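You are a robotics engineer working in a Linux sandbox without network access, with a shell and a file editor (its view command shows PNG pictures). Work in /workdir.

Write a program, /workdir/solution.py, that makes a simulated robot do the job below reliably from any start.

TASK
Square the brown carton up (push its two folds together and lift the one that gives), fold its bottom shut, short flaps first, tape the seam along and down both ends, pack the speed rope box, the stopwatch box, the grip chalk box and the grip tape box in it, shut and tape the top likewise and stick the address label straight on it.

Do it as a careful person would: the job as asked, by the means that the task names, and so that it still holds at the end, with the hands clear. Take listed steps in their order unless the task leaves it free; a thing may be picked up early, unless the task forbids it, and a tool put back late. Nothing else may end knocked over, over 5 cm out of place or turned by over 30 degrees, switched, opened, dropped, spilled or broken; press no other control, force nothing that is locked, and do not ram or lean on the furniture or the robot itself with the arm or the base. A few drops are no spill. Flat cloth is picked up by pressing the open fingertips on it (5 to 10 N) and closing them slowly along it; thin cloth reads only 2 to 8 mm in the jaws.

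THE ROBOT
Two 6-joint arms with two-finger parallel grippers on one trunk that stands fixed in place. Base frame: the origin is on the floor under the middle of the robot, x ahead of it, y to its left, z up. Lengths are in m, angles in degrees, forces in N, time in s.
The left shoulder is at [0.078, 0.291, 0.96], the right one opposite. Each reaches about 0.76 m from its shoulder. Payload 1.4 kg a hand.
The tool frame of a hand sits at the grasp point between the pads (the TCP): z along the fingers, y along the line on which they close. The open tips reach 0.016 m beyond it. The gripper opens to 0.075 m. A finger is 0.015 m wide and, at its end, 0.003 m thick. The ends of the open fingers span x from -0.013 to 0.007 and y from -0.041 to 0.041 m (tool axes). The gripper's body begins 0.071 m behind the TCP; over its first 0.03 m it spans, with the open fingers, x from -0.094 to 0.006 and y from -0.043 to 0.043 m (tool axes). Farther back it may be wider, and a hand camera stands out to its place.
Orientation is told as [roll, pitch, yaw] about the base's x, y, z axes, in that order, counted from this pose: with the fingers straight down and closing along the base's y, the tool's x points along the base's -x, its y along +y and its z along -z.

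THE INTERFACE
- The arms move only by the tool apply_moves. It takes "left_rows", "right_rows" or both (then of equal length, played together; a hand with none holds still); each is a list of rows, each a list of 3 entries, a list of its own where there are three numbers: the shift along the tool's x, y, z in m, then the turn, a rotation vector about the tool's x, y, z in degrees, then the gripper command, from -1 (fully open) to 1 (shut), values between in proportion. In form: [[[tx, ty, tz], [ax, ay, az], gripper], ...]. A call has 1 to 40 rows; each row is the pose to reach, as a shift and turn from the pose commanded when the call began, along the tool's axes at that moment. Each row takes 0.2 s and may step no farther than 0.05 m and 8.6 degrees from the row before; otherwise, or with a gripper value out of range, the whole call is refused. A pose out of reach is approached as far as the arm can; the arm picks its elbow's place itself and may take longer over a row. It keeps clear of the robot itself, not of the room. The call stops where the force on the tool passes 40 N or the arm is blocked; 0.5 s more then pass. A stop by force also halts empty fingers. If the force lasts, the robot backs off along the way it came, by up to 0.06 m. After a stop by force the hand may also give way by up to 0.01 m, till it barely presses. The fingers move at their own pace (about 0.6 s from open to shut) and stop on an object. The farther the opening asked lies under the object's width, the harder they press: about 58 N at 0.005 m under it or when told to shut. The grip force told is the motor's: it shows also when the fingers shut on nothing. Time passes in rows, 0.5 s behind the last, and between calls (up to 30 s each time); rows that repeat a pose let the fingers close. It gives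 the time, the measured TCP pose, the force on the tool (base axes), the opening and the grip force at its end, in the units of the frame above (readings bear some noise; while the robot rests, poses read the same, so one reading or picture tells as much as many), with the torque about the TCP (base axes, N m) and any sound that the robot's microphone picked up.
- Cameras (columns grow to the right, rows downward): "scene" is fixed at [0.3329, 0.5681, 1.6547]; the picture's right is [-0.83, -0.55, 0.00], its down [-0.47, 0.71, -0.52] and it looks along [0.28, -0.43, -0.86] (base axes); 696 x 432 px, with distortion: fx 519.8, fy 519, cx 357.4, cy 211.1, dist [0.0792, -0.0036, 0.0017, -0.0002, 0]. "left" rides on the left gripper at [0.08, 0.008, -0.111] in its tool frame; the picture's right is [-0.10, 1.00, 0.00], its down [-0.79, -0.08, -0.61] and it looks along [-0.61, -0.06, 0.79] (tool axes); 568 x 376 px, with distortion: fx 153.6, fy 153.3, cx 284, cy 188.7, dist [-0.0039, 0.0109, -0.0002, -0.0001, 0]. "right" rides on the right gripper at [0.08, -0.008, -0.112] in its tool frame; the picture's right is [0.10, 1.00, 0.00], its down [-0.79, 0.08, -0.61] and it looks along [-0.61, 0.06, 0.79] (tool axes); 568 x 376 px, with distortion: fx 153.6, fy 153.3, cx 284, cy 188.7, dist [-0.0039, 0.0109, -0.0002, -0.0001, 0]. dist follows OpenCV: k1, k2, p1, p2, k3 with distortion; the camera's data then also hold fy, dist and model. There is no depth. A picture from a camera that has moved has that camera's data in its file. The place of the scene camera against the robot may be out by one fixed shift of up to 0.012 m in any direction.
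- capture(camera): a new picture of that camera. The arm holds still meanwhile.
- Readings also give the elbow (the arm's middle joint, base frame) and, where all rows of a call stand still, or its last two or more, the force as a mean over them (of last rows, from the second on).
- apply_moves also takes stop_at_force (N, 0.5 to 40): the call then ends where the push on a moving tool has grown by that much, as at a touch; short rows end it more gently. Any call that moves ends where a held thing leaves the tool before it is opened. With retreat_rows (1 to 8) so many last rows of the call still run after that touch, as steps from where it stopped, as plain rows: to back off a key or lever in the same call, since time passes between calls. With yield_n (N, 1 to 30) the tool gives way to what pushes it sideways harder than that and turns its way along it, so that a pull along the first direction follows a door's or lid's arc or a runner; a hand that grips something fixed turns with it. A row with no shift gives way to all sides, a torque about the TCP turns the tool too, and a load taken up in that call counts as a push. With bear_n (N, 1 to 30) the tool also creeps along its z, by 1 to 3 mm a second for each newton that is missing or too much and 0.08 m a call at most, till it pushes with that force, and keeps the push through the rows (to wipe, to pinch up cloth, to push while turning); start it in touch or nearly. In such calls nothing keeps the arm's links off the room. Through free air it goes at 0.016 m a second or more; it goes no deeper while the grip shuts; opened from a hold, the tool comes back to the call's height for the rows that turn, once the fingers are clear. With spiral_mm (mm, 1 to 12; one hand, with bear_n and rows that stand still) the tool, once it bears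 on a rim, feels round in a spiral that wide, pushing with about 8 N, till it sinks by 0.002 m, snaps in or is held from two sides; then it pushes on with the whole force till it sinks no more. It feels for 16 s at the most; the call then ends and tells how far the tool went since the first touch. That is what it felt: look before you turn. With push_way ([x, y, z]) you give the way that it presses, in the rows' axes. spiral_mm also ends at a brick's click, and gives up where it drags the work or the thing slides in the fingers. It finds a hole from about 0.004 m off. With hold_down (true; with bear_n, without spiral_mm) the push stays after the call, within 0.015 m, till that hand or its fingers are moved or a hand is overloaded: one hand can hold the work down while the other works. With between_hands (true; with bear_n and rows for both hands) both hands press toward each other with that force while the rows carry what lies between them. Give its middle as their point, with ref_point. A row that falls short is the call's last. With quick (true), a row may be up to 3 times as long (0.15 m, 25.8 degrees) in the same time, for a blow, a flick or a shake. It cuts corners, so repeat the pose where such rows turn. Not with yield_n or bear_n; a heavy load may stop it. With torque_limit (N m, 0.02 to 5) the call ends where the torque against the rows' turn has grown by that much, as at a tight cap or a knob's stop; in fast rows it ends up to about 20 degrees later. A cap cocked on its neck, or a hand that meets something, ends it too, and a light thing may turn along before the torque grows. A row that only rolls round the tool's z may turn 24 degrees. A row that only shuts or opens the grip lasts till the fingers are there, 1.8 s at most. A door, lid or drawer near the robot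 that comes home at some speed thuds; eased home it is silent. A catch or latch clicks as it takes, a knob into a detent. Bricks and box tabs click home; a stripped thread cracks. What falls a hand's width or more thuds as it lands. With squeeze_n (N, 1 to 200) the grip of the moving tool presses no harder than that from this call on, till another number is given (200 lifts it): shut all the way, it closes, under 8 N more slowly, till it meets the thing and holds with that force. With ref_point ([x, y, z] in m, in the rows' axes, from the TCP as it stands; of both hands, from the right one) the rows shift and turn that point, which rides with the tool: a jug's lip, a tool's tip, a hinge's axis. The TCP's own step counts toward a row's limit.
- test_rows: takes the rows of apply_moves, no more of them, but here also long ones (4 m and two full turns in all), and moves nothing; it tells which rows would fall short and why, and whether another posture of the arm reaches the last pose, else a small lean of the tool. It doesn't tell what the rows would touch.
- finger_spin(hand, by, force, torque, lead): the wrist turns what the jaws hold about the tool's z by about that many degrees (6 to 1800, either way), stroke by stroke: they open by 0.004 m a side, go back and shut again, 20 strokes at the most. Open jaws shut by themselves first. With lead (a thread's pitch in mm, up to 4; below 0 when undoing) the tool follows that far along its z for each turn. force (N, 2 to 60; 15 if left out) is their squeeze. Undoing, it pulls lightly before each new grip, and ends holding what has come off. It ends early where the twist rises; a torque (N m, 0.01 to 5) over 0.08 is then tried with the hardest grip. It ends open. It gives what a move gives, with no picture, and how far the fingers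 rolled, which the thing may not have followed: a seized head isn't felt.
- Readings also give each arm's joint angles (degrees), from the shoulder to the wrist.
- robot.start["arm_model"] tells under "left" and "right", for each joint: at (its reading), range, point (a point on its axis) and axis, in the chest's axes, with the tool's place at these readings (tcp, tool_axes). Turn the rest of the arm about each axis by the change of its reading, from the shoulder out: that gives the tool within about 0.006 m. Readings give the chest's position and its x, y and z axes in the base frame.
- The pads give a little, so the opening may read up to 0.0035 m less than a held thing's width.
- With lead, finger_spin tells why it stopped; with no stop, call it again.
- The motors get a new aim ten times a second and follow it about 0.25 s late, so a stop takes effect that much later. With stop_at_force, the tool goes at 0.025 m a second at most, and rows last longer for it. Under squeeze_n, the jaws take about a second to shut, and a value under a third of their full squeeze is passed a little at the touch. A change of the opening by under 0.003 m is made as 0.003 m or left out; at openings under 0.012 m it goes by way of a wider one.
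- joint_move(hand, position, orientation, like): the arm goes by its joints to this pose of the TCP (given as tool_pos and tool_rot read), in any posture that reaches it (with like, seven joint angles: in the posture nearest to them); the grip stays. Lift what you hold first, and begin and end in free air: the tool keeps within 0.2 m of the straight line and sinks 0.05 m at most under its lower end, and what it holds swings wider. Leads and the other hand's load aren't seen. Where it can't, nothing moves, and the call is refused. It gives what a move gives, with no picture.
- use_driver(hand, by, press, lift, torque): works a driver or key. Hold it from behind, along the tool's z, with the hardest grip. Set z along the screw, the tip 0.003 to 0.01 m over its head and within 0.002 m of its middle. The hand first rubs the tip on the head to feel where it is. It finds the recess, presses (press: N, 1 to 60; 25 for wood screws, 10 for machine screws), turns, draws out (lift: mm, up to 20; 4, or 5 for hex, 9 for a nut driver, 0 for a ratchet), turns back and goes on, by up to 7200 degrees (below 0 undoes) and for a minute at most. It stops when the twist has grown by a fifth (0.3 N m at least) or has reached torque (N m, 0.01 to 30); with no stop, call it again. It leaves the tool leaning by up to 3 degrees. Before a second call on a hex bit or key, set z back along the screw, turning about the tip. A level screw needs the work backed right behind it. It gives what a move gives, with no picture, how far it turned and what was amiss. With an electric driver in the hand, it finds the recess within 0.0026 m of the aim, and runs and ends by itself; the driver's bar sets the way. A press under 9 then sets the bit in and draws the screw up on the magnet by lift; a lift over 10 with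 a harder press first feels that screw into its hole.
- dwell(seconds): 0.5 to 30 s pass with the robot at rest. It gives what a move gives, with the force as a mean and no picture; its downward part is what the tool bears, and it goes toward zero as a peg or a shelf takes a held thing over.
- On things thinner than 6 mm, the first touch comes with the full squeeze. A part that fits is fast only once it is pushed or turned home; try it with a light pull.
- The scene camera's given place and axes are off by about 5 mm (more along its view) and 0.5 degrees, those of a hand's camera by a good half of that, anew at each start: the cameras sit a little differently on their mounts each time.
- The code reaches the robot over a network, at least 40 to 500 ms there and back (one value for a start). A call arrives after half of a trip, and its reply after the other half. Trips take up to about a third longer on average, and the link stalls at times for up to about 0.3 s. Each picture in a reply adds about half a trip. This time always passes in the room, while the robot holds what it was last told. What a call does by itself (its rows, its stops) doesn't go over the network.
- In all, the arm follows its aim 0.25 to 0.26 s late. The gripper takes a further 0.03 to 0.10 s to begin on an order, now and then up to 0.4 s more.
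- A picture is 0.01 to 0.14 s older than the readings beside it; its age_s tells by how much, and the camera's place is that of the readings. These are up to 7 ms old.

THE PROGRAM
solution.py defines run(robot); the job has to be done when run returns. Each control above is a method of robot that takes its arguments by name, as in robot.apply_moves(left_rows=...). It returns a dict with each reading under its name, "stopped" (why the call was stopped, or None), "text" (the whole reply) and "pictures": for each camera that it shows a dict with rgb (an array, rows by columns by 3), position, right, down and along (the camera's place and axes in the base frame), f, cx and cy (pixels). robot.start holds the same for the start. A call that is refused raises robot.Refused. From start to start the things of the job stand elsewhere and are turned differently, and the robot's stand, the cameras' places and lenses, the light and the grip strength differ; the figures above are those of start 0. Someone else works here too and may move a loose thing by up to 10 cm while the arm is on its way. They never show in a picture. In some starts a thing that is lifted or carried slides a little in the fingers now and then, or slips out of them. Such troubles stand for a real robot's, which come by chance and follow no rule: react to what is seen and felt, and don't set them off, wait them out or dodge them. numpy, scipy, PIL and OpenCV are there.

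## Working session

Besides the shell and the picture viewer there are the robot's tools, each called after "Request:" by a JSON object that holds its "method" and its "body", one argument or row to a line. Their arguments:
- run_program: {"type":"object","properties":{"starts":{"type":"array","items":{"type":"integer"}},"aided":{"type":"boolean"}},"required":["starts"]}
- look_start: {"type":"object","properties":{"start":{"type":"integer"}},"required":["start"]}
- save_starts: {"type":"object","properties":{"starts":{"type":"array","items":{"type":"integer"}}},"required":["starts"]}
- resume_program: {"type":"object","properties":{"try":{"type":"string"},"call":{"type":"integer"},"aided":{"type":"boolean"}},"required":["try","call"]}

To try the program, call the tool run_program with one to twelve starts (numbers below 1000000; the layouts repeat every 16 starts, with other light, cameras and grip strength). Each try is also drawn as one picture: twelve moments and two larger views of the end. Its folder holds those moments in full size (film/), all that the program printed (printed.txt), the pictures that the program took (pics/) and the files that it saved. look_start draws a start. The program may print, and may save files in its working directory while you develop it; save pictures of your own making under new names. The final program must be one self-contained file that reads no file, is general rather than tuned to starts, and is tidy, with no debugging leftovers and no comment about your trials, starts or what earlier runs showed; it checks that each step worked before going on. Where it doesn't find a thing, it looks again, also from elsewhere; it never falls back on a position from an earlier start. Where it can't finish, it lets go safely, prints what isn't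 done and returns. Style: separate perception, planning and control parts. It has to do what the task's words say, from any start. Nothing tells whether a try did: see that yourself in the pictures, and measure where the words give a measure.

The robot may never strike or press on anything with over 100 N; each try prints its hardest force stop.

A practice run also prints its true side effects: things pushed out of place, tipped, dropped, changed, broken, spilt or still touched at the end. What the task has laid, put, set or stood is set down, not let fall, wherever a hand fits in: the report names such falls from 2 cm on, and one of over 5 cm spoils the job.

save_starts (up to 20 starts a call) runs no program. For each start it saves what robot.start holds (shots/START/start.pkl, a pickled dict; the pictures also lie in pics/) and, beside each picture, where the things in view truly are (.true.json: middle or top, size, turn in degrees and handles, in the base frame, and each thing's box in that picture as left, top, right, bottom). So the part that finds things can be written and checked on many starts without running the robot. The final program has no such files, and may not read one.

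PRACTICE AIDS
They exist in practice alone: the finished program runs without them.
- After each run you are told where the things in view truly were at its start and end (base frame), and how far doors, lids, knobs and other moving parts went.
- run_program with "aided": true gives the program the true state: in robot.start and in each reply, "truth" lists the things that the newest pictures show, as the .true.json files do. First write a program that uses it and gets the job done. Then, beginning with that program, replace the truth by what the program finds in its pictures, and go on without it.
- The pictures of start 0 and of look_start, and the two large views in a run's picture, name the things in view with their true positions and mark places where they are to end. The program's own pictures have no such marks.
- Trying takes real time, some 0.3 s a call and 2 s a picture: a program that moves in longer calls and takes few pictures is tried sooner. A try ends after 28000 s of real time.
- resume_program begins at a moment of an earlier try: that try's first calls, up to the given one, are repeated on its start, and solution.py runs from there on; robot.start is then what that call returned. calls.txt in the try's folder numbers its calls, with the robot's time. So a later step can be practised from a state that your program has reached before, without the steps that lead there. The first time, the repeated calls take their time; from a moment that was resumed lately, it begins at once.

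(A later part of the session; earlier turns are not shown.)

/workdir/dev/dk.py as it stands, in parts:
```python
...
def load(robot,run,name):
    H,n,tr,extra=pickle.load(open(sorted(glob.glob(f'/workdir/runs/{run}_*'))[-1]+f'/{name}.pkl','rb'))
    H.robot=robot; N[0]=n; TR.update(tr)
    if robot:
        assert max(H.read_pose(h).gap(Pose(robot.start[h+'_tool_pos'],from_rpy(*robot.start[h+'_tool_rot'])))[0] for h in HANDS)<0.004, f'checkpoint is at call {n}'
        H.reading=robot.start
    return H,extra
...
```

```bash
cd /workdir; for r in 010 025 033; do echo "=== $r"; cat runs/${r}_start9/solution.py; done; echo; cat dev/an13.py dev/mock.py
```

```text
=== 010
import sys; sys.path.insert(0,'/workdir/dev')
from dk import *
def run(robot):
    H=fresh(robot,9); C=Pose(TR['C']['centre'],rz(TR['C']['yaw'])); C.p[2]=0.722
    RL=from_rpy(-42,-10,0); u=C.R[:,0]
    def RR(a): return from_rpy(18-0.3*a,-10,0)
    H.follow(curved=True,left=[Way(tip(C.at(-0.115,0,0.12),RL),SHUT)],right=[Way(tip(C.at(0.275,0,0.12),RR(0)),SHUT)])
    H.follow(left=[tip(C.at(-0.115,0,0.02),RL)],right=[tip(C.at(0.275,0,0.02),RR(0))],rest=3)
    H.follow(left=[Way(tip(C.at(-0.115,0,0.0),RL),push=-2*Z)],right=[tip(C.at(0.275,0,0.003),RR(0))],speed=0.03,rest=3); show(H)
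    H.follow(left=[tip(C.at(-0.104,0,0),RL)],right=[tip(C.at(0.253,0,0.003),RR(0))],speed=0.03,rest=3); show(H)
    def ways(a):
        d=C.R@A(0.2+0.15*cosd(a),0,0.15*sind(a)); L=np.linalg.norm(d); d/=L
        F=min(22,0.7*L/(0.03*sind(max(a,1)))+1)
        c=C.at(0.1+0.15*cosd(a),0,0.004+0.15*sind(a)); R=RR(a); at=A(0,0.005,0.010)
        return Way(push=F*(d@u)*u-2*Z),Way(Pose(c-R@at,R),push=-F*d,at=at)
    last=2
    for a in (2,10,20,30,45,60,75,90):
        w=[ways(x) for x in np.linspace(last,a,4)[1:]]; last=a
        H.follow(left=[x[0] for x in w],right=[x[1] for x in w],speed=0.04,rest=2); show(H)
        H.look('right'); carton(a)
    H.look('scene'); H.look('left')
    save('sq',H,C=C)
    for a in (75,60,45):
        w=[ways(x) for x in np.linspace(last,a,4)[1:]]; last=a
        for x in w: x[0].push=-2*Z; x[1].push=FREE
        H.follow(left=[x[0] for x in w],right=[x[1] for x in w],speed=0.04,rest=2); show(H,'right')
        H.look('right'); carton(a)
    H.shift('right',A(0,-0.05,0.03)); H.look('right'); carton(); H.call('dwell',seconds=10); H.look('scene'); carton()
=== 025
import sys; sys.path.insert(0,'/workdir/dev')
from dk import *
def run(robot):
    H,e=load(robot,'010','sq')
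    C=Pose(TR['C']['centre'],rz(TR['C']['yaw'])); C.p[2]=0.722
    def way(a,F,out=0):
        d=C.R@A(0.2+0.15*cosd(a),0,0.15*sind(a)); d=unit(unit(d)+0.4*Z)
        c=C.at(0.1+(0.152+out)*cosd(a)+0.003+out,0,0.005+(0.152+out)*sind(a)); R=from_rpy(-9,-10-np.clip(a-96,0,30)*0.7,0); at=A(0,0.005,0.004)
        return Way(Pose(c-R@at,R),push=-F*d,at=at)
    H.move('right',way(102,3),speed=0.04)
    H.move('left',Way(push=FREE),Way(H.target('left')+A(0,0.06,0.07)),H.target('left')+A(-0.05,0.25,0.2))
    H.move('right',*[way(a,3) for a in np.linspace(102,130,7)[1:]],speed=0.04,rest=3); H.look('right'); print(short())
    for a in (120,110,100,90):
        H.move('right',way(a+5,0,0.004),way(a,0,0.004),speed=0.04,rest=3); H.look('right'); print('  back',a,short())
    H.shift('right',A(0,-0.05,0.04),speed=0.08); H.look('right'); print(short()); H.call('dwell',seconds=10); H.look('right'); print(short())
=== 033
import sys; sys.path.insert(0,'/workdir/dev')
from dk import *
from an13 import tool,onedge
def run(robot):
    H=resume(robot,'025',38); a=79.6; h='right'
    C=Pose(TR['C']['centre'],rz(TR['C']['yaw'])); C.p[2]=0.722
    T0=Pose(C.at(0.146*cosd(a),0,0.002+0.146*sind(a)-0.073),C.R)
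    g=lambda T,bend,depth=0.055: tool(T,bend,0.0,30,1,depth)
    P=g(T0,45); back=-C.R[:,1]
    H.move(h,Way(P+0.04*back+0.06*Z-0.12*Y,OPEN),P+0.04*back-0.015*Z,curved=True); H.move(h,P-0.015*Z,speed=0.06); H.look(h); carton()
    H.move(h,Way(P,grip_for(0.03)),speed=0.04); H.set_grip(h,SHUT,20); show(H,h); H.look(h); carton(); H.look('left')
    H.load[h]=(0.7,A(0,0,0))
    e0=T0.at(0,0.123,0); e0[2]=0.722; yaw=-90; e1=A(0.45-0.075,-0.06,0.722)
    def T(phi,t,lift): return onedge(e0+t*(e1-e0)+lift*Z,C.yaw+t*(yaw-C.yaw),phi)
    for phi,t,lift,bend,f in ((20,0.3,0,30,0),(33,0.7,0.005,15,0),(33,1,0.005,10,0),(35,1,0,10,1),(50,1,0,0,2),(65,1,0,0,2),(80,1,0,0,1)):
        H.move(h,Way(g(T(phi,t,lift),bend),push=-f*Z),speed=0.08,rest=2); H.look('scene'); print(phi,T(phi,t,lift).at(0,0,-0.073),end=''); carton()
    show(H,h); H.load[h]=None
    H.move(h,*[Way(grip=grip_for(w),push=FREE) for w in (0.015,0.03,0.045,0.06,0.075)],rest=2); H.look('scene'); carton()
    H.move(h,g(T(84,1,0),0,0.11),speed=0.06); H.look(h); H.look('left'); H.look('scene'); carton()

import sys; sys.path.insert(0,'/workdir/dev')
from dk import *
import itertools
arms={h:Arm(h) for h in HANDS}
def tool(T,bend,w0,lam,cam,depth=0.055):
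    F=T@Pose((w0,-0.048,0.073),rx(-bend))
    return F@Pose((0,-depth,0),axes((-sind(lam),cosd(lam),0),(cam,0,0)))
def onedge(e,yaw,phi):
    R=rz(yaw)@rx(-phi); return Pose(e-R@A(0,0.123,-0.075),R)
if __name__=='__main__':
 for x0,y0,yaw in ((0.385,0,-90),(0.366,0,-72),(0.40,-0.02,-109),(0.52,-0.12,-96),(0.435,-0.14,-70)):
  for endyaw,xe in ((-90,0.46),(-60,0.46),(-90,0.5)):
    res=[]
    for h,w0,lam,cam in itertools.product(HANDS,(-0.05,0,0.05),(-40,-20,0,20,40),(1,-1)):
        T0=Pose((x0,y0,0.797),rz(yaw)); e=A(xe,-0.07,0.722)-0.075*rz(endyaw)[:,1]
        ps=[tool(T0,45,w0,lam,cam,0.09)+A(0,0,-0.04),tool(T0,45,w0,lam,cam),tool(onedge(e,endyaw,35),15,w0,lam,cam),tool(onedge(e,endyaw,55),0,w0,lam,cam),tool(onedge(e,endyaw,80),0,w0,lam,cam),tool(onedge(e,endyaw,80),0,w0,lam,cam,0.1)]
        m=[arms[h].margin(p) for p in ps]; res.append((round(min(m)),h,w0,lam,cam,np.round(m).astype(int).tolist()))
    print(x0,y0,yaw,endyaw,xe,sorted(res)[::-1][:2])
"""dry run of solution.py on a kinematic stand-in: catches crashes and unreachable poses"""
import sys,os,runpy,io,contextlib,traceback; sys.path.insert(0,'/workdir/dev')
from dk import *
class Mock:
    MOCK=True
    class Refused(Exception): pass
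    def __init__(s):
        s.start=pickle.load(open('/workdir/shots/9/start.pkl','rb')); s.pics=s.start['pictures']; s.r=dict(s.start); s.arms={h:Arm(h) for h in HANDS}
        s.sent={h:Pose(s.r[h+'_tool_pos'],from_rpy(*s.r[h+'_tool_rot'])) for h in HANDS}; s.low=99
    def begin(s,H): s.r=dict(H.reading); s.sent=dict(H.sent); s.start=s.r
    def reply(s): return dict(s.r,stopped=None,text='')
    def put(s,h,P):
        s.sent[h]=P; q=s.arms[h].solve(P); s.r[h+'_tool_pos']=P.p.tolist(); s.r[h+'_tool_rot']=to_rpy(P.R).tolist()
        if q is not None: s.r[h+'_joint angles']=np.insert(q,2,0).tolist()
    def apply_moves(s,**k):
        for h in HANDS:
            if h+'_rows' in k:
                t,r,g=k[h+'_rows'][-1]; s.put(h,s.sent[h]@Pose(t,rotation(r))); s.r[h+'_width']=(1-g)*0.0375; n=len(k[h+'_rows'])
        s.r['clock']=round(s.r['clock']+0.2*n+0.7,1); return s.reply()
    def joint_move(s,hand,position,orientation,like=None): s.put(hand,Pose(position,from_rpy(*orientation))); return s.reply()
    def dwell(s,seconds): return s.reply()
    def test_rows(s,**k): return dict(text='every row is in reach',stopped=None)
    def capture(s,camera): return dict(pictures={camera:s.pics[camera]},stopped=None,text='')
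os.makedirs('/tmp/mock',exist_ok=True); os.chdir('/tmp/mock')
if os.path.exists('states.pkl'): os.remove('states.pkl')
out=io.StringIO(); m=Mock()
try:
    with contextlib.redirect_stdout(out): runpy.run_path('/workdir/solution.py')['run'](m)
    print('mock ok, calls',N[0],'clock',m.r['clock'])
except BaseException: print(out.getvalue()[-300:]); print(traceback.format_exc()[-900:])
if '-v' in sys.argv: print(out.getvalue())
```

```bash
cd /workdir; for r in 040 045 046 057 058 059; do echo "=== $r"; tail -n +2 runs/${r}_start9/solution.py; done
```

```text
=== 040
from dk import *
from an13 import tool,onedge
def run(robot):
    H=resume(robot,'038',61); P=H.target('right')
    B=Pose((0.521-0.076,-0.057,0.846),rz(-91)); inw=B.R[:,0]
    def see(tag):
        H.look('left'); state(tag); t=B.local(H.pose('left').at(TIP))-(-0.101,0.076,0.044)
        print('     tip',np.round(t*1e3),'F',np.round(H.exerted('left')@B.R,1))
    def ways(th,M,d,r=0.064,out=0):
        n=cosd(th)*inw-sind(th)*Z; b=np.interp(th,(0,90,120),(52,45,30))
        p=B.at(-0.101,0.076-d,0.044)+r*(sind(th)*inw+cosd(th)*Z)-(0.005+out)*n
        return dict(left=[Way(tip(p,axes(sind(b)*inw-cosd(b)*Z,-Z)),SHUT,M/r*n)],right=[Way(P,push=-M/r*cosd(th)*inw-2*Z)])
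    H.follow(curved=True,**ways(0,0,0.03,0.1,0.06)); H.follow(speed=0.06,**ways(0,0,0.03,out=0.015))
    for th,M,d,r in ((5,.15,.03,.064),(14,.25,.03,.064),(22,.25,.035,.064),(32,.2,.045,.062),(45,.2,.06,.06),(60,.2,.076,.058),(75,.2,.076,.055),(90,.2,.076,.05),(105,.2,.076,.05)):
        H.follow(speed=0.03,rest=3,**ways(th,M,d,r)); see(th)
    for th in (90,75,60): H.follow(speed=0.04,rest=3,**ways(th,0,0.076,0.05)); see(('back',th))
    H.follow(**ways(45,0,0.076,0.05,0.04)); see('free');  H.call('dwell',seconds=15); see('15s')
=== 045
from fl import *
def run(robot):
    H=resume(robot,'041',93)
    B=Pose((0.445,-0.054,0.846),rz(-89))
    H.follow(speed=0.05,left=[Way(fold(B,'left',th,out=o)[0],push=FREE) for th,o in ((90,0),(70,0),(60,0.06))],right=[Way(push=-2*Z)]*3)
    take(H,B,'left',-1); H.look('left'); state('front taken'); leave(H,'right'); H.shift('right',A(-0.03,-0.12,0))
    B,a=body(); print(B.p,B.yaw,a); B=Pose(H.pose('left').p,rz(-89)); B=Pose(B.at(0.04,0.076,0),B.R); B.p[2]=0.846; print(B.p)
    crease(H,B,'right',[(0,0,0,.064),(8,.15,0,.064),(16,.25,0,.064),(32,.22,0,.062),(60,.22,0,.058),(90,.22,0,.052),(110,.25,0,.05),(125,.25,0,.05),(140,.25,0,.05)],True)
    take(H,B,'right',-1); leave(H,'left'); H.shift('left',A(0,0.08,0.02))
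    crease(H,B,'left',[(62,0,0,.055),(75,.2,0,.055),(90,.22,0,.052),(110,.25,0,.05),(125,.25,0,.05),(140,.25,0,.05)],True)
    H.look('scene')
=== 046
from fl import *
def run(robot):
    H=resume(robot,'045',147)
    B=Pose((0.441,-0.052,0.846),rz(-90))
    take(H,B,'left',-1); H.look('left'); state('front taken'); leave(H,'right'); H.shift('right',A(0,-0.1,0))
    crease(H,B,'right',[(5,0,-.046,.064),(10,.15,-.046,.064),(18,.25,-.046,.064),(32,.22,-.04,.062),(45,.22,-.035,.06),(60,.22,-.02,.058),(90,.22,0,.052),(110,.25,0,.05),(125,.25,0,.05),(140,.25,0,.05)],True)
    H.look('scene')
=== 057
from fl import *
def run(robot):
    H=resume(robot,'046',177); mock=hasattr(robot,'MOCK')
    B0=Pose((0.445,-0.052,0.846),rz(-89)); B=Pose((0.485,-0.06,0.846),rz(-35))
    def see(tag): H.look('scene'); state(tag); force(H)
    H.move('right',H.target('right')+A(-0.03,-0.1,0.04)); home(H,'right')
    G=B0.inverse()@H.target('left')
    H.move('left',Way(push=FREE),*[B0.blend(B,t)@G for t in (0.25,0.5,0.75,1)],speed=0.06,rest=3)
    leave(H,'left'); H.look('left'); state('turned')
    if not mock: B=truebody()
    print(B.p,B.yaw)
    far=turn_flap(H,B,'left',1,68,lambda t:0); next(far)
    H.move('right',Way(presser(B,0.1),OPEN),curved=True); H.move('right',presser(B,0.03),Way(presser(B,0),push=-3*Z),speed=0.06,rest=3); see('pressed')
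    next(far)
    H.move('right',Way(presser(B,0.02)-0.01*B.R[:,1],push=FREE),presser(B,0.1),presser(B,0.1)-0.15*B.R[:,1],speed=0.08)
    next(far); see('far')
    H.shift('left',0.04*Z-0.05*B.R[:,1]-0.02*B.R[:,0])
    for _ in turn_flap(H,B,'left',-1,68,lambda t:0): pass
    H.look('left'); state('near')
    if not mock: B=truebody()
    def ways(th,M,r=0.055,out=0,up=0):
        w={h:sidefold(B,h,th,r,out) for h in HANDS}; print('  clear',round(between(w['left'][0],w['right'][0]),3),[round(ARMS[h].margin(w[h][0])) for h in HANDS])
        return {h:[Way(T+up*Z,SHUT,M/r*n)] for h,(T,n) in w.items()}
    H.shift('left',0.06*Z)
    H.follow(curved=True,**ways(28,0,out=0.015,up=0.04)); H.follow(speed=0.06,rest=2,**ways(28,0,out=0.012))
    for th,M in ((35,.1),(45,.25),(60,.32),(75,.33),(92,.4)): H.follow(speed=0.04,rest=1,**ways(th,M))
    see('shut')
    for th in (70,50): H.follow(speed=0.05,**ways(th,0))
    H.follow(**ways(45,0,out=0.03,up=0.02)); see('free')
    home(H,'right')
    takegun(H,truegun(),GN); H.shift('right',0.04*Z); putgun(H,Pose(A(0.42,-0.44,0.749),rz(58)),GN); H.look('right')
    takegun(H,Pose(A(0.42,-0.44,0.749),rz(58)) if mock else truegun(),GR); H.shift('right',0.12*Z,rest=3); H.look('left')
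    if not mock: B=truebody()
    H.move('left',Way(astride(B,45,0.04)[0],OPEN),curved=True); H.move('left',astride(B,45,0.005)[0],speed=0.05)
    H.move('left',*[Way(*astride(B,th),push=-f*Z) for th,f in ((55,5),(65,9),(75,12),(85,14),(90,16))],speed=0.04,rest=3); see('straddle'); H.look('left'); print(B.p,B.yaw)
=== 058
from fl import *
def run(robot):
    H=resume(robot,'057',237)
    def see(tag): H.look('scene'); state(tag); force(H)
    B=truebody(); print(B.p,B.yaw)
    H.move('left',Way(astride(B,45,0.04)[0],OPEN),curved=True); H.move('left',astride(B,45,0.005)[0],speed=0.05)
    H.move('left',*[Way(*astride(B,th),push=-f*Z) for th,f in ((55,5),(65,9),(75,12),(85,14),(90,16))],speed=0.04,rest=3); see('straddle'); H.look('left')
    B=truebody(); print(B.p,B.yaw)
    T=Taper(H,B,B.yaw+180); st=T.step; T.hold=16; W=T.W
    st(-0.14,0.03,80,look=False,curved=True,speed=0.1); st(-0.135,-0.05,85,look=False); st(-0.115,-0.05,85,(5,0)); st(-0.115,-0.005,85,(5,0),False)
    st(-0.115,0.0,85,(1,0),False); st(-0.112,0.024,82,look=False); st(-0.09,0.022,80,look=False); st(-0.09,0.012,80,(0,-5),False); st(-0.04,0.012,80,(1,-5),False); st(0.0,0.012,80,(1,-5))
    T.hold=0
    H.move('left',Way(push=FREE),H.target('left')+0.03*Z,Way(H.target('left')+0.04*Z+0.03*B.R[:,1],SHUT),holder(W,0.03),speed=0.08); H.move('left',holder(W),Way(push=-12*Z),speed=0.05,rest=2); T.see('holder')
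    T.hold=12
    st(0.05,0.012,60,(1,-5),False); st(0.09,0.012,45,(1,-5)); st(0.097,0.012,42,(0,-1),False); st(0.125,0.02,38,look=False); st(0.125,-0.008,38,look=False); st(0.115,-0.01,38,(-5,0)); st(0.115,-0.05,38,(-5,0))
    st(0.115,-0.05,50,(-3,0)); st(0.12,-0.05,62,(-3,0)); st(0.15,-0.05,62)
    T.tile(60)
=== 059
from fl import *
def run(robot):
    H=resume(robot,'058',267)
    B=Pose((0.4861,-0.0667,0.846),rz(-31))
    T=Taper(H,B,149); st=T.step; T.hold=12
    st(0.124,-0.03,34); st(0.115,-0.03,34,(-1.5,0)); st(0.115,-0.03,34,(-3,0),False); st(0.115,-0.052,34,(-3,0))
    st(0.115,-0.052,48,(-3,0)); st(0.12,-0.052,62,(-3,0)); st(0.14,-0.052,62); st(0.15,0.02,62)
    T.tile(50)
```

```bash
cd /workdir; for r in 060 063 072 075 076 077; do echo "=== $r"; tail -n +2 runs/${r}_start9/solution.py; done
```

```text
=== 060
from fl import *
def run(robot):
    H=resume(robot,'059',289)
    def see(tag): H.look('scene'); state(tag); force(H); print('     inside',TR['C inside']['top'])
    H.move('left',Way(push=FREE),H.target('left')+A(0,0.03,0.05)); H.move('left',H.arms['left'].tool(A(-15,25,75,50,80,0)),curved=True)
    H.shift('right',0.04*Z)
    G=Pose((0.42,-0.44,0.749),rz(58)); H.move('right',(G+0.25*Z)@GR,curved=True); putgun(H,G,GR); home(H); H.look('left'); H.look('scene')
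    B=truebody(); print(B.p,B.yaw)
    HD={'left':(90,78),'right':(75,70)}
    def ways(B,t,roll,f,out=0,up=0):
        return {h:[Way(sidetip(B,h,-0.028,27,HD[h][0]+t*(HD[h][1]-HD[h][0]),-38-roll,out)+up*Z,SHUT,SG[h]*f*B.R[:,1]+(0.45*Z if 0 else 0))] for h in HANDS}
    def seq(*ws,**k): H.follow(**{h:[w[h][0] for w in ws] for h in HANDS},**k)
    seq(ways(B,0,0,0,0.04,0.1),curved=True); seq(ways(B,0,0,0,0.02),speed=0.08); seq(ways(B,0,0,0),speed=0.04); seq(ways(B,0,0,6),rest=2); see('held')
    E=Pose((0.45,-0.07,0.846))
    for h in HANDS: H.load[h]=(0.45,TIP)
    seq(*[ways(B.blend(E,t)+0.01*Z,t,0,6) for t in (0,0.5,1)],ways(E+0.055*Z,1,0,6),speed=0.06,rest=2); see('lifted')
    for r in (45,90,135,180,195):
        seq(ways(E+0.055*Z,1,r,6),spin=35,rest=2); see(r)
    seq(ways(E-0.018*Z,1,195,6),speed=0.05,rest=2); see('down')
    for h in HANDS: H.load[h]=None
    seq(ways(E-0.018*Z,1,195,0),ways(E-0.018*Z,1,195,0,0.025),speed=0.04); seq(ways(E-0.018*Z,1,170,0,0.06,0.12)); see('free')
=== 063
from fl import *
def run(robot):
    H=resume(robot,'062',367)
    def see(tag): H.look('scene'); state(tag); force(H); print('     inside',TR['C inside'].get('top'),TR['C inside'].get('centre'))
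    def seq(*ws,**k): H.follow(**{h:[w[h] for w in ws] for h in HANDS},**k)
    def ways(p,yaw,th,f,out=0,down=0):
        R=rz(yaw); return {h:Way(tip(p-SG[h]*(0.080+out)*R[:,1],R@from_rpy(SG[h]*40,-th,0)),SHUT,SG[h]*f*R[:,1]-down*Z) for h in HANDS}
    t=TR['C inside']; p=A(*t['top'][:2],0.834); yaw=t['yaw']
    # corners relative to the grip in the rolling plane (x,z)
    pts=np.array([(x,z) for x in(-0.103,0.103) for z in(-0.112,0.063)])
    E=A(0.45,-0.07,0)
    for step in (0,1):
        hgt=lambda a:0.722-(pts@A(-sind(a+90*step),cosd(a+90*step))).min()
        seq(ways(p+0.05*Z,yaw,70,0,0.04),curved=True); seq(ways(p,yaw,70,0,0.015),speed=0.08); seq(ways(p,yaw,70,0),speed=0.04); seq(ways(p,yaw,70,9),rest=2); see('held')
        for h in HANDS: H.load[h]=(0.45,TIP)
        seq(ways(p+0.012*Z,yaw,70,9),*[ways(A(*(p+(E-p)*min(1,a/40))[:2],hgt(a)+0.012),yaw*max(0,1-a/40),70-a,9) for a in (10,20,30,40)],speed=0.06,rest=2); see(40)
        seq(*[ways(E+(hgt(a)+0.012)*Z,0,70-a,9) for a in (50,60,70,80,85)],speed=0.06,rest=2); see(85)
        for h in HANDS: H.load[h]=None
        p=E+hgt(90)*Z; yaw=0
        seq(ways(p,0,-15,9),ways(p,0,-15,5,0,1),speed=0.03,rest=2); see('down')
        seq(ways(p,0,-15,0),ways(p,0,-15,0,0.03),speed=0.04); see('free')
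        seq(ways(p+0.06*Z,0,10,0,0.05))
    home(H); see('end'); H.look('left'); H.look('right')
=== 072
from fl import *
def run(robot):
    H=resume(robot,'063',399); h='right'; ez=H.arms[h].eased
    def see(tag): H.look(h); c=topbody(); print(f'#{N[0]}',tag,np.round(c.p[:2],3),round(c.yaw),np.round(H.exerted(h),1),np.round(-H.lag(h)*1e3),TR['C front top flap']['now'],end=''); boxes(c)
    B=topbody()
    P={h:Pusher(hinge(B,1 if h=='left' else 3),-1,lambda th,s=SG[h]:B.R@from_rpy(s*np.interp(-th,(0,60,90,125),(6,0,0,15)),-15,0)) for h in HANDS}
    def both(*a,**k): return {h:[P[h].way(*x) for x in a] for h in HANDS}
    H.follow(curved=True,**both((0,0,0.002,0.12))); H.follow(speed=0.05,**both((0,0,0.009,0.08),(0,0,0.009,0.056)))
    swing(H,P,0,-124); H.look('scene'); state('bent')
    H.follow(speed=0.05,**both((-100,0.1),(-75,0),(-60,0),(-60,0,0.03,0.07))); home(H); H.look('scene'); state('free')
    E=Pose((0.42,-0.175,0.772)); carry(H,h,topbody(),E); home(H,h); see('carried')
    S=Pose((0.38,0.05,0.72))
    def fetch(n,g):
        home(H,h); ferry(H,n,S); H.look(h); b=truebox(n)
        if mocked(H): b=S+0.02*Z
        P=Pose(b.p,rz(wrap(b.yaw,180)))@g
        H.move(h,Way(ez(P+0.2*Z),OPEN),curved=True); H.move(h,ez(P+0.05*Z)); H.move(h,P,speed=0.06,rest=2); H.set_grip(h,SHUT,25); print(H.opening(h))
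        H.load[h]=(1.1,g.local(FREE)); H.move(h,ez(P+0.02*Z),ez(P+0.2*Z))
        return E if mocked(H) else topbody()
    g=boxgrasp('rope',-0.045,0.014,8); B=fetch('rope',g)
    D=B@Pose((-0.012,0.008,-0.043+0.018+0.005)); up=lambda z:ez((D+z*Z)@g)
    H.move(h,up(0.19),curved=True); H.move(h,up(0.11),up(0.05),up(0),speed=0.06,rest=2); see('down'); H.load[h]=None
    H.set_grip(h,grip_for(0.056)); H.move(h,up(0.06),up(0.11),up(0.16),speed=0.08)
    cross=lambda x,y,z,lean=-9:ez(B@tip(A(x,y,z-0.043),from_rpy(0,lean,-90)))
    H.move(h,Way(cross(0,-0.015,0.19),OPEN),curved=True); H.move(h,cross(0,-0.02,0.08),cross(0,-0.03,0.029,-13),speed=0.06,rest=2); see('beside')
    H.move(h,cross(0,0,0.028,-6),cross(0,0.034,0.027,2),speed=0.03,rest=2); see('pushed'); H.move(h,cross(0,0,0.03,-4),cross(0,-0.015,0.19))
    for n,x,y in (('chalk',0.037,-0.021),('tape',-0.037,-0.023),('watch',0,-0.023)):
        size=BOX[n][1]; g=boxgrasp(n,-0.012,0.012,-9); B=fetch(n,g)
        D=lambda dx,dy,dz:ez(B@Pose((x*dx,y+dy,-0.043+size[2]/2+dz),rz(-90))@g)
        H.move(h,D(0.5,0.015,0.17),curved=True); H.move(h,D(0.7,0.015,0.1),D(1,0.015,0.05),D(1,0,0.046),speed=0.08,rest=2); H.settle(h); see('settled')
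        H.move(h,D(1,0,0.006 if x else 0.01),speed=0.04,rest=2); see('down'); H.load[h]=None; H.set_grip(h,grip_for(size[1]+0.007)); H.shift(h,0.025*Z)
        if n=='tape':
            H.move(h,Way(cross(-0.001,-0.012,0.05),SHUT),rest=3); H.settle(h); H.move(h,cross(-0.001,-0.012,0.022),speed=0.04,rest=2); see('between')
            H.move(h,*[Way(grip=grip_for(w)) for w in np.arange(0.015,0.076,0.006)],rest=3); see('spread'); H.move(h,Way(grip=grip_for(0.05)))
        H.move(h,cross(0,-0.012,0.06),cross(0,-0.012,0.19)); see('out')
    home(H,h); H.look('scene'); state()
=== 075
from fl import *
def run(robot):
    H=resume(robot,'072',421); h='right'; ez=H.arms[h].eased
    def see(tag): H.look(h); c=topbody(); print(f'#{N[0]}',tag,np.round(c.p[:2],3),round(c.yaw),np.round(H.exerted(h),1),np.round(-H.lag(h)*1e3),TR['C front top flap']['now'],end=''); boxes(c)
    E=Pose((0.42,-0.175,0.772))
    S=Pose((0.38,0.05,0.72))
    def fetch(n,g):
        home(H,h); ferry(H,n,S); H.look(h); b=truebox(n)
        if mocked(H): b=S+0.02*Z
        P=Pose(b.p,rz(wrap(b.yaw,180)))@g
        H.move(h,Way(ez(P+0.2*Z),OPEN),curved=True); H.move(h,ez(P+0.05*Z)); H.move(h,P,speed=0.06,rest=2); H.set_grip(h,SHUT,25); print(H.opening(h))
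        H.load[h]=(1.1,g.local(FREE)); H.move(h,ez(P+0.02*Z),ez(P+0.2*Z))
        return E if mocked(H) else topbody()
    g=boxgrasp('rope',-0.045,0.014,8); B=fetch('rope',g)
    D=B@Pose((-0.012,0.008,-0.043+0.018+0.005)); up=lambda z:ez((D+z*Z)@g)
    H.move(h,up(0.19),curved=True); H.move(h,up(0.11),up(0.05),up(0),speed=0.06,rest=2); H.load[h]=None
    H.set_grip(h,grip_for(0.056)); H.move(h,up(0.06),up(0.11),up(0.16),speed=0.08)
    cross=lambda x,y,z,lean=-9:ez(B@tip(A(x,y,z-0.043),from_rpy(0,lean,-90)))
    H.move(h,Way(cross(0,-0.015,0.19),OPEN),curved=True); H.move(h,cross(0,-0.02,0.08),cross(0,-0.03,0.029,-13),speed=0.06,rest=2)
    H.move(h,cross(0,0,0.028,-6),cross(0,0.034,0.027,2),speed=0.03,rest=2); H.move(h,cross(0,0,0.03,-4),cross(0,-0.015,0.19))
    for n,x,y in (('chalk',0.037,-0.021),('tape',-0.037,-0.023),('watch',0,-0.023)):
        size=BOX[n][1]; g=boxgrasp(n,-0.012,0.012,-9); B=fetch(n,g)
        D=lambda dx,dy,dz:ez(B@Pose((x*dx,y+dy,-0.043+size[2]/2+dz),rz(-90))@g)
        H.move(h,D(0.5,0.015,0.17),curved=True); H.move(h,D(0.7,0.015,0.1),D(1,0.015,0.05),D(1,0,0.046),speed=0.08,rest=2); H.settle(h)
        H.move(h,D(1,0,0.006 if x else 0.01),speed=0.04,rest=2); H.load[h]=None; H.set_grip(h,grip_for(size[1]+0.007)); H.shift(h,0.025*Z)
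        if n=='tape':
            H.move(h,Way(cross(-0.001,-0.022,0.05,-12),SHUT),rest=3); H.settle(h); H.move(h,cross(-0.001,-0.022,0.023,-12),speed=0.04,rest=2)
            H.move(h,*[Way(grip=grip_for(w)) for w in np.arange(0.015,0.076,0.006)],rest=3); H.move(h,Way(grip=grip_for(0.05)))
        H.move(h,cross(0,-0.012,0.06),cross(0,-0.012,0.19)); see('out')
    home(H,h); H.look('scene'); state()
    def see(tag): H.look('scene'); state(tag); force(H)
    B=topbody(); E=Pose((0.49,-0.08,0.772),rz(-35))
    g=lambda B,up=0:hinge(B,2)@Pose((0,0,0.055+up),axes((0,0,-1),(1,0,0))@ry(-20))
    H.move(h,Way(g(B,0.06),grip_for(0.05)),curved=True); H.move(h,g(B),speed=0.06,rest=2); H.set_grip(h,SHUT,50)
    H.move(h,Way(g(B),push=2*Z),*[g(B.blend(E,t)) for t in (0.33,0.66,1)],speed=0.04,spin=15,rest=2); see('carried'); H.move(h,Way(push=FREE))
    H.move(h,*[Way(grip=grip_for(w)) for w in (0.015,0.03)],rest=2); H.shift(h,0.06*Z); H.look(h); B=E if mocked(H) else topbody(); print(B.p,B.yaw)
    bl=lambda th:np.interp(th,(0,90,130),(45,42,33))
    P={'left':Pusher(hinge(B,2),1,lambda th:B.R@axes((sind(bl(th)),0,-cosd(bl(th))),(-1,0,-1))),'right':Pusher(hinge(B,0),1,lambda th:B.R@ry(10)@from_rpy(0,np.interp(th,(0,90,128),(-36,-22,-15)),90))}
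    def both(*a,**k): return {h:[P[h].way(*x) for x in a] for h in HANDS}
    H.move(h,H.target(h)+A(0,-0.1,0.02))
    H.follow(curved=True,**{h:[Way(H.arms[h].eased(P[h].way(0,0,0.015,0.1).pose),SHUT)] for h in HANDS}); H.follow(speed=0.05,**both((0,0,0.015,0.056)))
    swing(H,P,0,130,M=0.18,see=see); see('bent')
    H.follow(speed=0.05,**both((110,0.08),(85,0),(70,0),(70,0,0.05))); see('free')
    H.move(h,H.target(h)-0.12*B.R[:,1]+0.03*Z); H.look(h)
    if not mocked(H): B=topbody()
    def turn(side,first):
        G=lambda th: endpinch(B,'left',side,th,72,0.08,0.055); h='left'
        P=G(-50); H.move(h,Way(P+0.06*Z-0.04*B.R[:,0],grip_for(0.055),FREE),curved=True); H.move(h,P-0.035*B.R[:,0],P,speed=0.06,rest=2); H.set_grip(h,SHUT,30); print(H.opening(h))
        H.move(h,*[G(th) for th in (-35,-20,-5,5)],spin=20,rest=2); see('up')
        if first: H.move('right',Way(presser(B,0.1),OPEN),curved=True); H.move('right',presser(B,0.03),Way(presser(B,0),push=-3*Z),speed=0.06,rest=3); see('pressed')
        H.move(h,*[Way(G(th),push=-4*Z,at=G(th).local(B.at(-0.075,0,0.05))) for th in (10,20,30,40,50,60,68)],spin=20,rest=3); see('turned')
        if first: H.move('right',Way(presser(B,0.02)-0.01*B.R[:,1],push=FREE),presser(B,0.1),presser(B,0.1)-0.15*B.R[:,1],speed=0.08)
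        H.move(h,Way(G(35),push=FREE),spin=25,rest=2); H.move(h,*[Way(grip=grip_for(w)) for w in (0.012,0.025,0.04)],rest=3)
        H.shift(h,-0.055*B.R[:,0]+0.02*Z,speed=0.08); see('left')
    turn(1,True); H.shift('left',0.04*Z-0.05*B.R[:,1]-0.02*B.R[:,0]); turn(-1,False)
=== 076
from fl import *
def run(robot):
    H=fresh(robot,9); home(H); H.look('left'); H.look('right')
    h='left'; arm=H.arms[h]
    def see(n,tag): H.look(h); t=TR[BOX[n][0]]; print(tag,t['centre'],t['yaw'],t['tilt'],np.round(H.exerted(h),1),np.round(H.lag(h)*1e3))
    for n,lean,f,way in (('tape',52,4,-0.05),('chalk',40,4,0.04)):
        b=truebox(n); d=unit((b.p-arm.base)*A(1,1,0)); R=rotation(lean*np.cross(d,Z))@from_rpy(0,0,atand(d[1],d[0])-90)
        top=b.at(0,0,BOX[n][1][2]/2); print(R[:,2],arm.margin(tip(top,R)))
        H.move(h,Way(tip(top+0.06*Z,R),SHUT),curved=True); H.move(h,tip(top+0.002*Z,R),speed=0.05,rest=2); see(n,'touch'); H.move(h,Way(push=-f*Z),rest=2); see(n,'press')
        u=np.sign(way)*d if n=='tape' else A(1,0,0)
        for s in (0.5,1): H.move(h,Way(tip(top+0.002*Z+s*abs(way)*u,R),push=-f*Z+2*u),speed=0.03,rest=2); see(n,'drag')
        H.move(h,Way(push=FREE),H.target(h)+0.07*Z)
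    home(H,h)
    h='right'; t=TR['address label']; print(t); L=Pose(t['centre'],rz(t['yaw']+90))
    def see(tag): H.look(h); t=TR['address label']; print(tag,{k:v for k,v in t.items() if k not in('name','box','n')},np.round(H.exerted(h),1),H.opening(h),[k for k in TR if 'label' in k])
    g=lambda inc,hd=20:tip(A(-0.03,0,0),rz(hd)@axes((cosd(inc),0,-sind(inc)),(0,-1,0)))
    P=L@g(25); print(ARMS[h].joints(P),ARMS[h].margin(P))
    back=lambda d:P-d*L.R[:,0]
    H.move(h,Way(back(0.05)+0.08*Z,grip_for(0.03)),curved=True); H.move(h,back(0.04),speed=0.06,rest=2); H.settle(h); see('before'); H.move(h,P,speed=0.03,rest=2); see('at')
    H.set_grip(h,SHUT,15); see('shut')
    for d,u in ((0.02,0.003),(0.05,0.008),(0.09,0.02)): H.move(h,back(d)+u*Z,speed=0.03,rest=2); see('pull')
    H.look('scene')
=== 077
from fl import *
def run(robot):
    H=resume(robot,'076',38)
    def see(tag): H.look('left'); t=TR['address label']; print(tag,t['centre'],t['yaw'],t['tilt'],t['foot_top_z'],t['n']==N[0],np.round(H.exerted('right'),1),np.round(H.exerted('left'),1),H.opening('right'))
    g=lambda inc,hd=20:tip(A(-0.03,0,0),rz(hd)@axes((cosd(inc),0,-sind(inc)),(0,-1,0)))
    L=Pose((0.45,-0.08,0.735),rz(10)); h='right'
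    H.move(h,L@g(35)+0.1*Z,curved=True); PL=tip(L.at(0.02,0,0.0),from_rpy(-35,-25,0))
    H.move('left',Way(PL+A(0,0.05,0.12),SHUT),curved=True); see('over')
    for z in (0.045,0.03,0.018,0.008): H.move(h,L@g(35)+z*Z,speed=0.03,rest=2); see(z)
    print(between(PL,H.target(h)))
    H.move(h,L@g(35)+0.02*Z,speed=0.03,rest=2); see('raised'); H.move(h,L@g(35)+0.008*Z,speed=0.03,rest=2)
    H.move('left',PL+0.02*Z,PL,Way(push=-5*Z),speed=0.05,rest=3); see('pressed')
    H.move(h,Way(grip=grip_for(0.012)),rest=4); see('open')
    for d in (0.01,0.02,0.03): H.move(h,L@g(35)+0.008*Z-d*L.R[:,0],speed=0.03,rest=2); see(('back',d))
    H.shift(h,A(0,-0.03,0.1)); H.move('left',Way(push=FREE),PL+0.08*Z); see('free'); home(H); H.look('scene')
    h='left'; arm=H.arms[h]
    def see(n,tag): H.look(h); t=TR[BOX[n][0]]; print(tag,t['centre'],t['yaw'],t['tilt'],np.round(H.exerted(h),1),np.round(H.lag(h)*1e3))
    for n,lean,f,way in (('rope',46,4,-0.02),('tape',42,4,-0.02),('chalk',30,4,-0.03)):
        b=truebox(n); d=unit((b.p-arm.base)*A(1,1,0)); R=rotation(lean*np.cross(d,Z))@from_rpy(0,0,atand(d[1],d[0])-90)
        top=b.at(0,0,BOX[n][1][2]/2)+0.005*d
        H.move(h,Way(tip(top+0.06*Z,R),SHUT),curved=True); H.move(h,tip(top+0.002*Z,R),speed=0.05,rest=2); H.move(h,Way(push=-f*Z),rest=2); see(n,'press')
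        H.move(h,Way(tip(top+0.002*Z+way*d,R),push=-f*Z-2.5*d),speed=0.03,rest=2); see(n,'drag')
        H.move(h,Way(push=FREE),H.target(h)+0.07*Z)
```

```bash
cd /workdir
cat dev/an22.py dev/an9.py; python3 dev/an22.py; python3 - <<'E'
import json
d=json.load(open('/workdir/shots/9/pics/000_scene.true.json'))
for t in (d if isinstance(d,list) else d['things']): print({k:v for k,v in t.items() if k!='box'})
E
```

```text
import sys; sys.path.insert(0,'/workdir/dev')
from an9 import *
res=0.003; x1,y1=0.95,0.6; ims=[]
def px(p): return (int((y1-p[1])/res),int((x1-p[0])/res))
def rect(im,c,s,yaw,col,t=1):
    P=Pose((c[0],c[1],0),rz(yaw)); cv2.polylines(im,[np.array([px(P.at(a*s[0]/2,b*s[1]/2,0)) for a,b in((1,1),(1,-1),(-1,-1),(-1,1))])],True,col,t)
for k in range(16):
    s=pickle.load(open(f'shots/{k}/start.pkl','rb')); T=truth(k)
    v=View(s['pictures']['scene'],'scene'); im=np.ascontiguousarray(ortho(v,0.2,x1,-0.65,y1,0.722,res))
    for n,t in T.items():
        if 'size' in t and 'carton' not in n.replace('carton leaflet',''): rect(im,t['centre'],t['size'],t['yaw'],(255,0,0) if 'label' in n else (0,0,255))
    rect(im,(0.49,-0.08),(0.205,0.155),145,(255,255,0))
    cv2.putText(im,str(k),(3,18),0,0.6,(255,0,255),2); ims.append(im)
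tile(ims,'v/a.png',4,1)
import sys; sys.path.insert(0,'/workdir/dev')
from dk import *
def truth(k):
    T={}
    for c in ('scene','left','right'):
        d=json.load(open(f'/workdir/shots/{k}/pics/000_{c}.true.json'))
        for t in (d if isinstance(d,list) else d['things']): T[t['name']]=t
    return T
if __name__=='__main__':
  ims=[]; res=0.0028
  for k in range(16):
    s=pickle.load(open(f'shots/{k}/start.pkl','rb')); T=truth(k)
    ims_=[ortho(View(s['pictures'][c],c),0.15,0.95,-0.65,0.5,0.722,res) for c in ('scene',)]
    im=(ims_[0]*0.8).astype(np.uint8)
    px=lambda p:np.stack([(0.5-p[...,1])/res,(0.95-p[...,0])/res],-1).round().astype(np.int32)
    for n,t in T.items():
        col={'speed rope box':(255,120,0),'stopwatch box':(0,100,255),'grip chalk box':(0,255,0),'grip tape box':(200,0,255),'address label':(255,255,255),'red tape gun':(255,0,0),'brown carton':(255,255,0)}.get(n)
        if not col: continue
        P=Pose(t['centre'],rz(t['yaw'])); a,b=t['size'][0]/2,t['size'][1]/2; c=[(-a,-b,0),(a,-b,0),(a,b,0),(-a,b,0)]
        if n=='brown carton': c=[(-0.1,-0.123,0),(0.25,-0.123,0),(0.25,0.123,0),(-0.1,0.123,0)]
        cv2.polylines(im,[px(P.at(np.array(c)))],True,col,1)
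    for x in (0.3,0.4,0.5,0.6,0.7):
        for y in (-0.4,-0.2,0,0.2): cv2.circle(im,tuple(map(int,px(A(x,y)))),2 if y==0 and x==0.5 else 1,(0,255,255),-1)
    cv2.putText(im,str(k),(4,16),0,0.6,(255,255,0),2); ims.append(im)
  tile(ims,'v/a.png',4)
{'name': 'brown carton', 'centre': [0.385, 0.005, 0.724], 'size': [0.2, 0.096, 0.004], 'yaw': -90.0, 'tilt': 0, 'foot_top_z': [0.722, 0.725]}
{'name': 'speed rope box', 'centre': [0.447, 0.346, 0.738], 'size': [0.15, 0.048, 0.036], 'yaw': 101.0, 'tilt': 0, 'foot_top_z': [0.72, 0.756]}
{'name': 'brown carton inside', 'top': [0.343, 0.005, 0.8], 'size': [0.188, 0.138], 'yaw': -90.0}
{'name': 'stopwatch box', 'centre': [0.315, 0.2, 0.734], 'size': [0.085, 0.056, 0.028], 'yaw': 3.0, 'tilt': 0, 'foot_top_z': [0.72, 0.748]}
{'name': 'grip chalk box', 'centre': [0.476, 0.181, 0.738], 'size': [0.07, 0.052, 0.036], 'yaw': 15.0, 'tilt': 0, 'foot_top_z': [0.72, 0.756]}
{'name': 'grip tape box', 'centre': [0.598, 0.126, 0.737], 'size': [0.09, 0.046, 0.034], 'yaw': -85.0, 'tilt': 0, 'foot_top_z': [0.72, 0.754]}
{'name': 'address label', 'centre': [0.586, -0.26, 0.795], 'size': [0.06, 0.085, 0.0], 'yaw': -90.0, 'tilt': 0, 'foot_top_z': [0.794, 0.796]}
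{'name': 'red tape gun', 'centre': [0.414, -0.426, 0.749], 'size': [0.307, 0.125, 0.058], 'yaw': 10.0, 'tilt': 0, 'foot_top_z': [0.72, 0.778], 'handles': [[0.325, -0.459, 0.749]]}
{'name': 'brown carton left bottom flap', 'centre': [0.303, 0.03, 0.73], 'handles': [[0.273, 0.006, 0.731]], 'moves': 'turns', 'axis': [0.0, -1.0, 0.03], 'pivot': [0.341, 0.03, 0.73], 'now': 0.0, 'shut_open': [90.0, 0.0]}
{'name': 'brown carton left wall', 'centre': [0.385, 0.03, 0.73], 'moves': 'turns', 'axis': [-1.0, 0.0, 0.0], 'pivot': [0.385, -0.045, 0.731], 'now': 2.0, 'shut_open': [90.0, 0.0]}
{'name': 'brown carton front bottom flap', 'centre': [0.299, 0.005, 0.724], 'handles': [[0.269, 0.037, 0.724]], 'moves': 'turns', 'axis': [0.0, 1.0, 0.0], 'pivot': [0.337, 0.005, 0.724], 'now': 0.0, 'shut_open': [90.0, 0.0]}
{'name': 'brown carton left top flap', 'centre': [0.467, 0.03, 0.73], 'handles': [[0.497, 0.03, 0.73]], 'moves': 'turns', 'axis': [0.0, 1.0, -0.03], 'pivot': [0.429, 0.03, 0.73], 'now': 0.0, 'shut_open': [90.0, 0.0]}
{'name': 'brown carton front top flap', 'centre': [0.471, 0.005, 0.724], 'handles': [[0.501, 0.005, 0.724]], 'moves': 'turns', 'axis': [0.0, -1.0, 0.0], 'pivot': [0.433, 0.005, 0.724], 'now': 0.0, 'shut_open': [90.0, 0.0]}
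{'name': 'brown carton right bottom flap', 'centre': [0.303, -0.17, 0.726], 'handles': [[0.273, -0.146, 0.726]], 'moves': 'turns', 'axis': [0.0, 1.0, -0.03], 'pivot': [0.341, -0.17, 0.726], 'now': -0.0, 'shut_open': [90.0, 0.0]}
{'name': 'game ball', 'centre': [0.305, -0.715, 0.733], 'size': [0.02, 0.02, 0.02], 'yaw': 90.0, 'tilt': 0, 'foot_top_z': [0.723, 0.743]}
{'name': 'brown carton right wall', 'centre': [0.385, -0.17, 0.726], 'moves': 'turns', 'axis': [-1.0, 0.0, 0.0], 'pivot': [0.385, -0.095, 0.725], 'now': 2.0, 'shut_open': [90.0, 0.0]}
```

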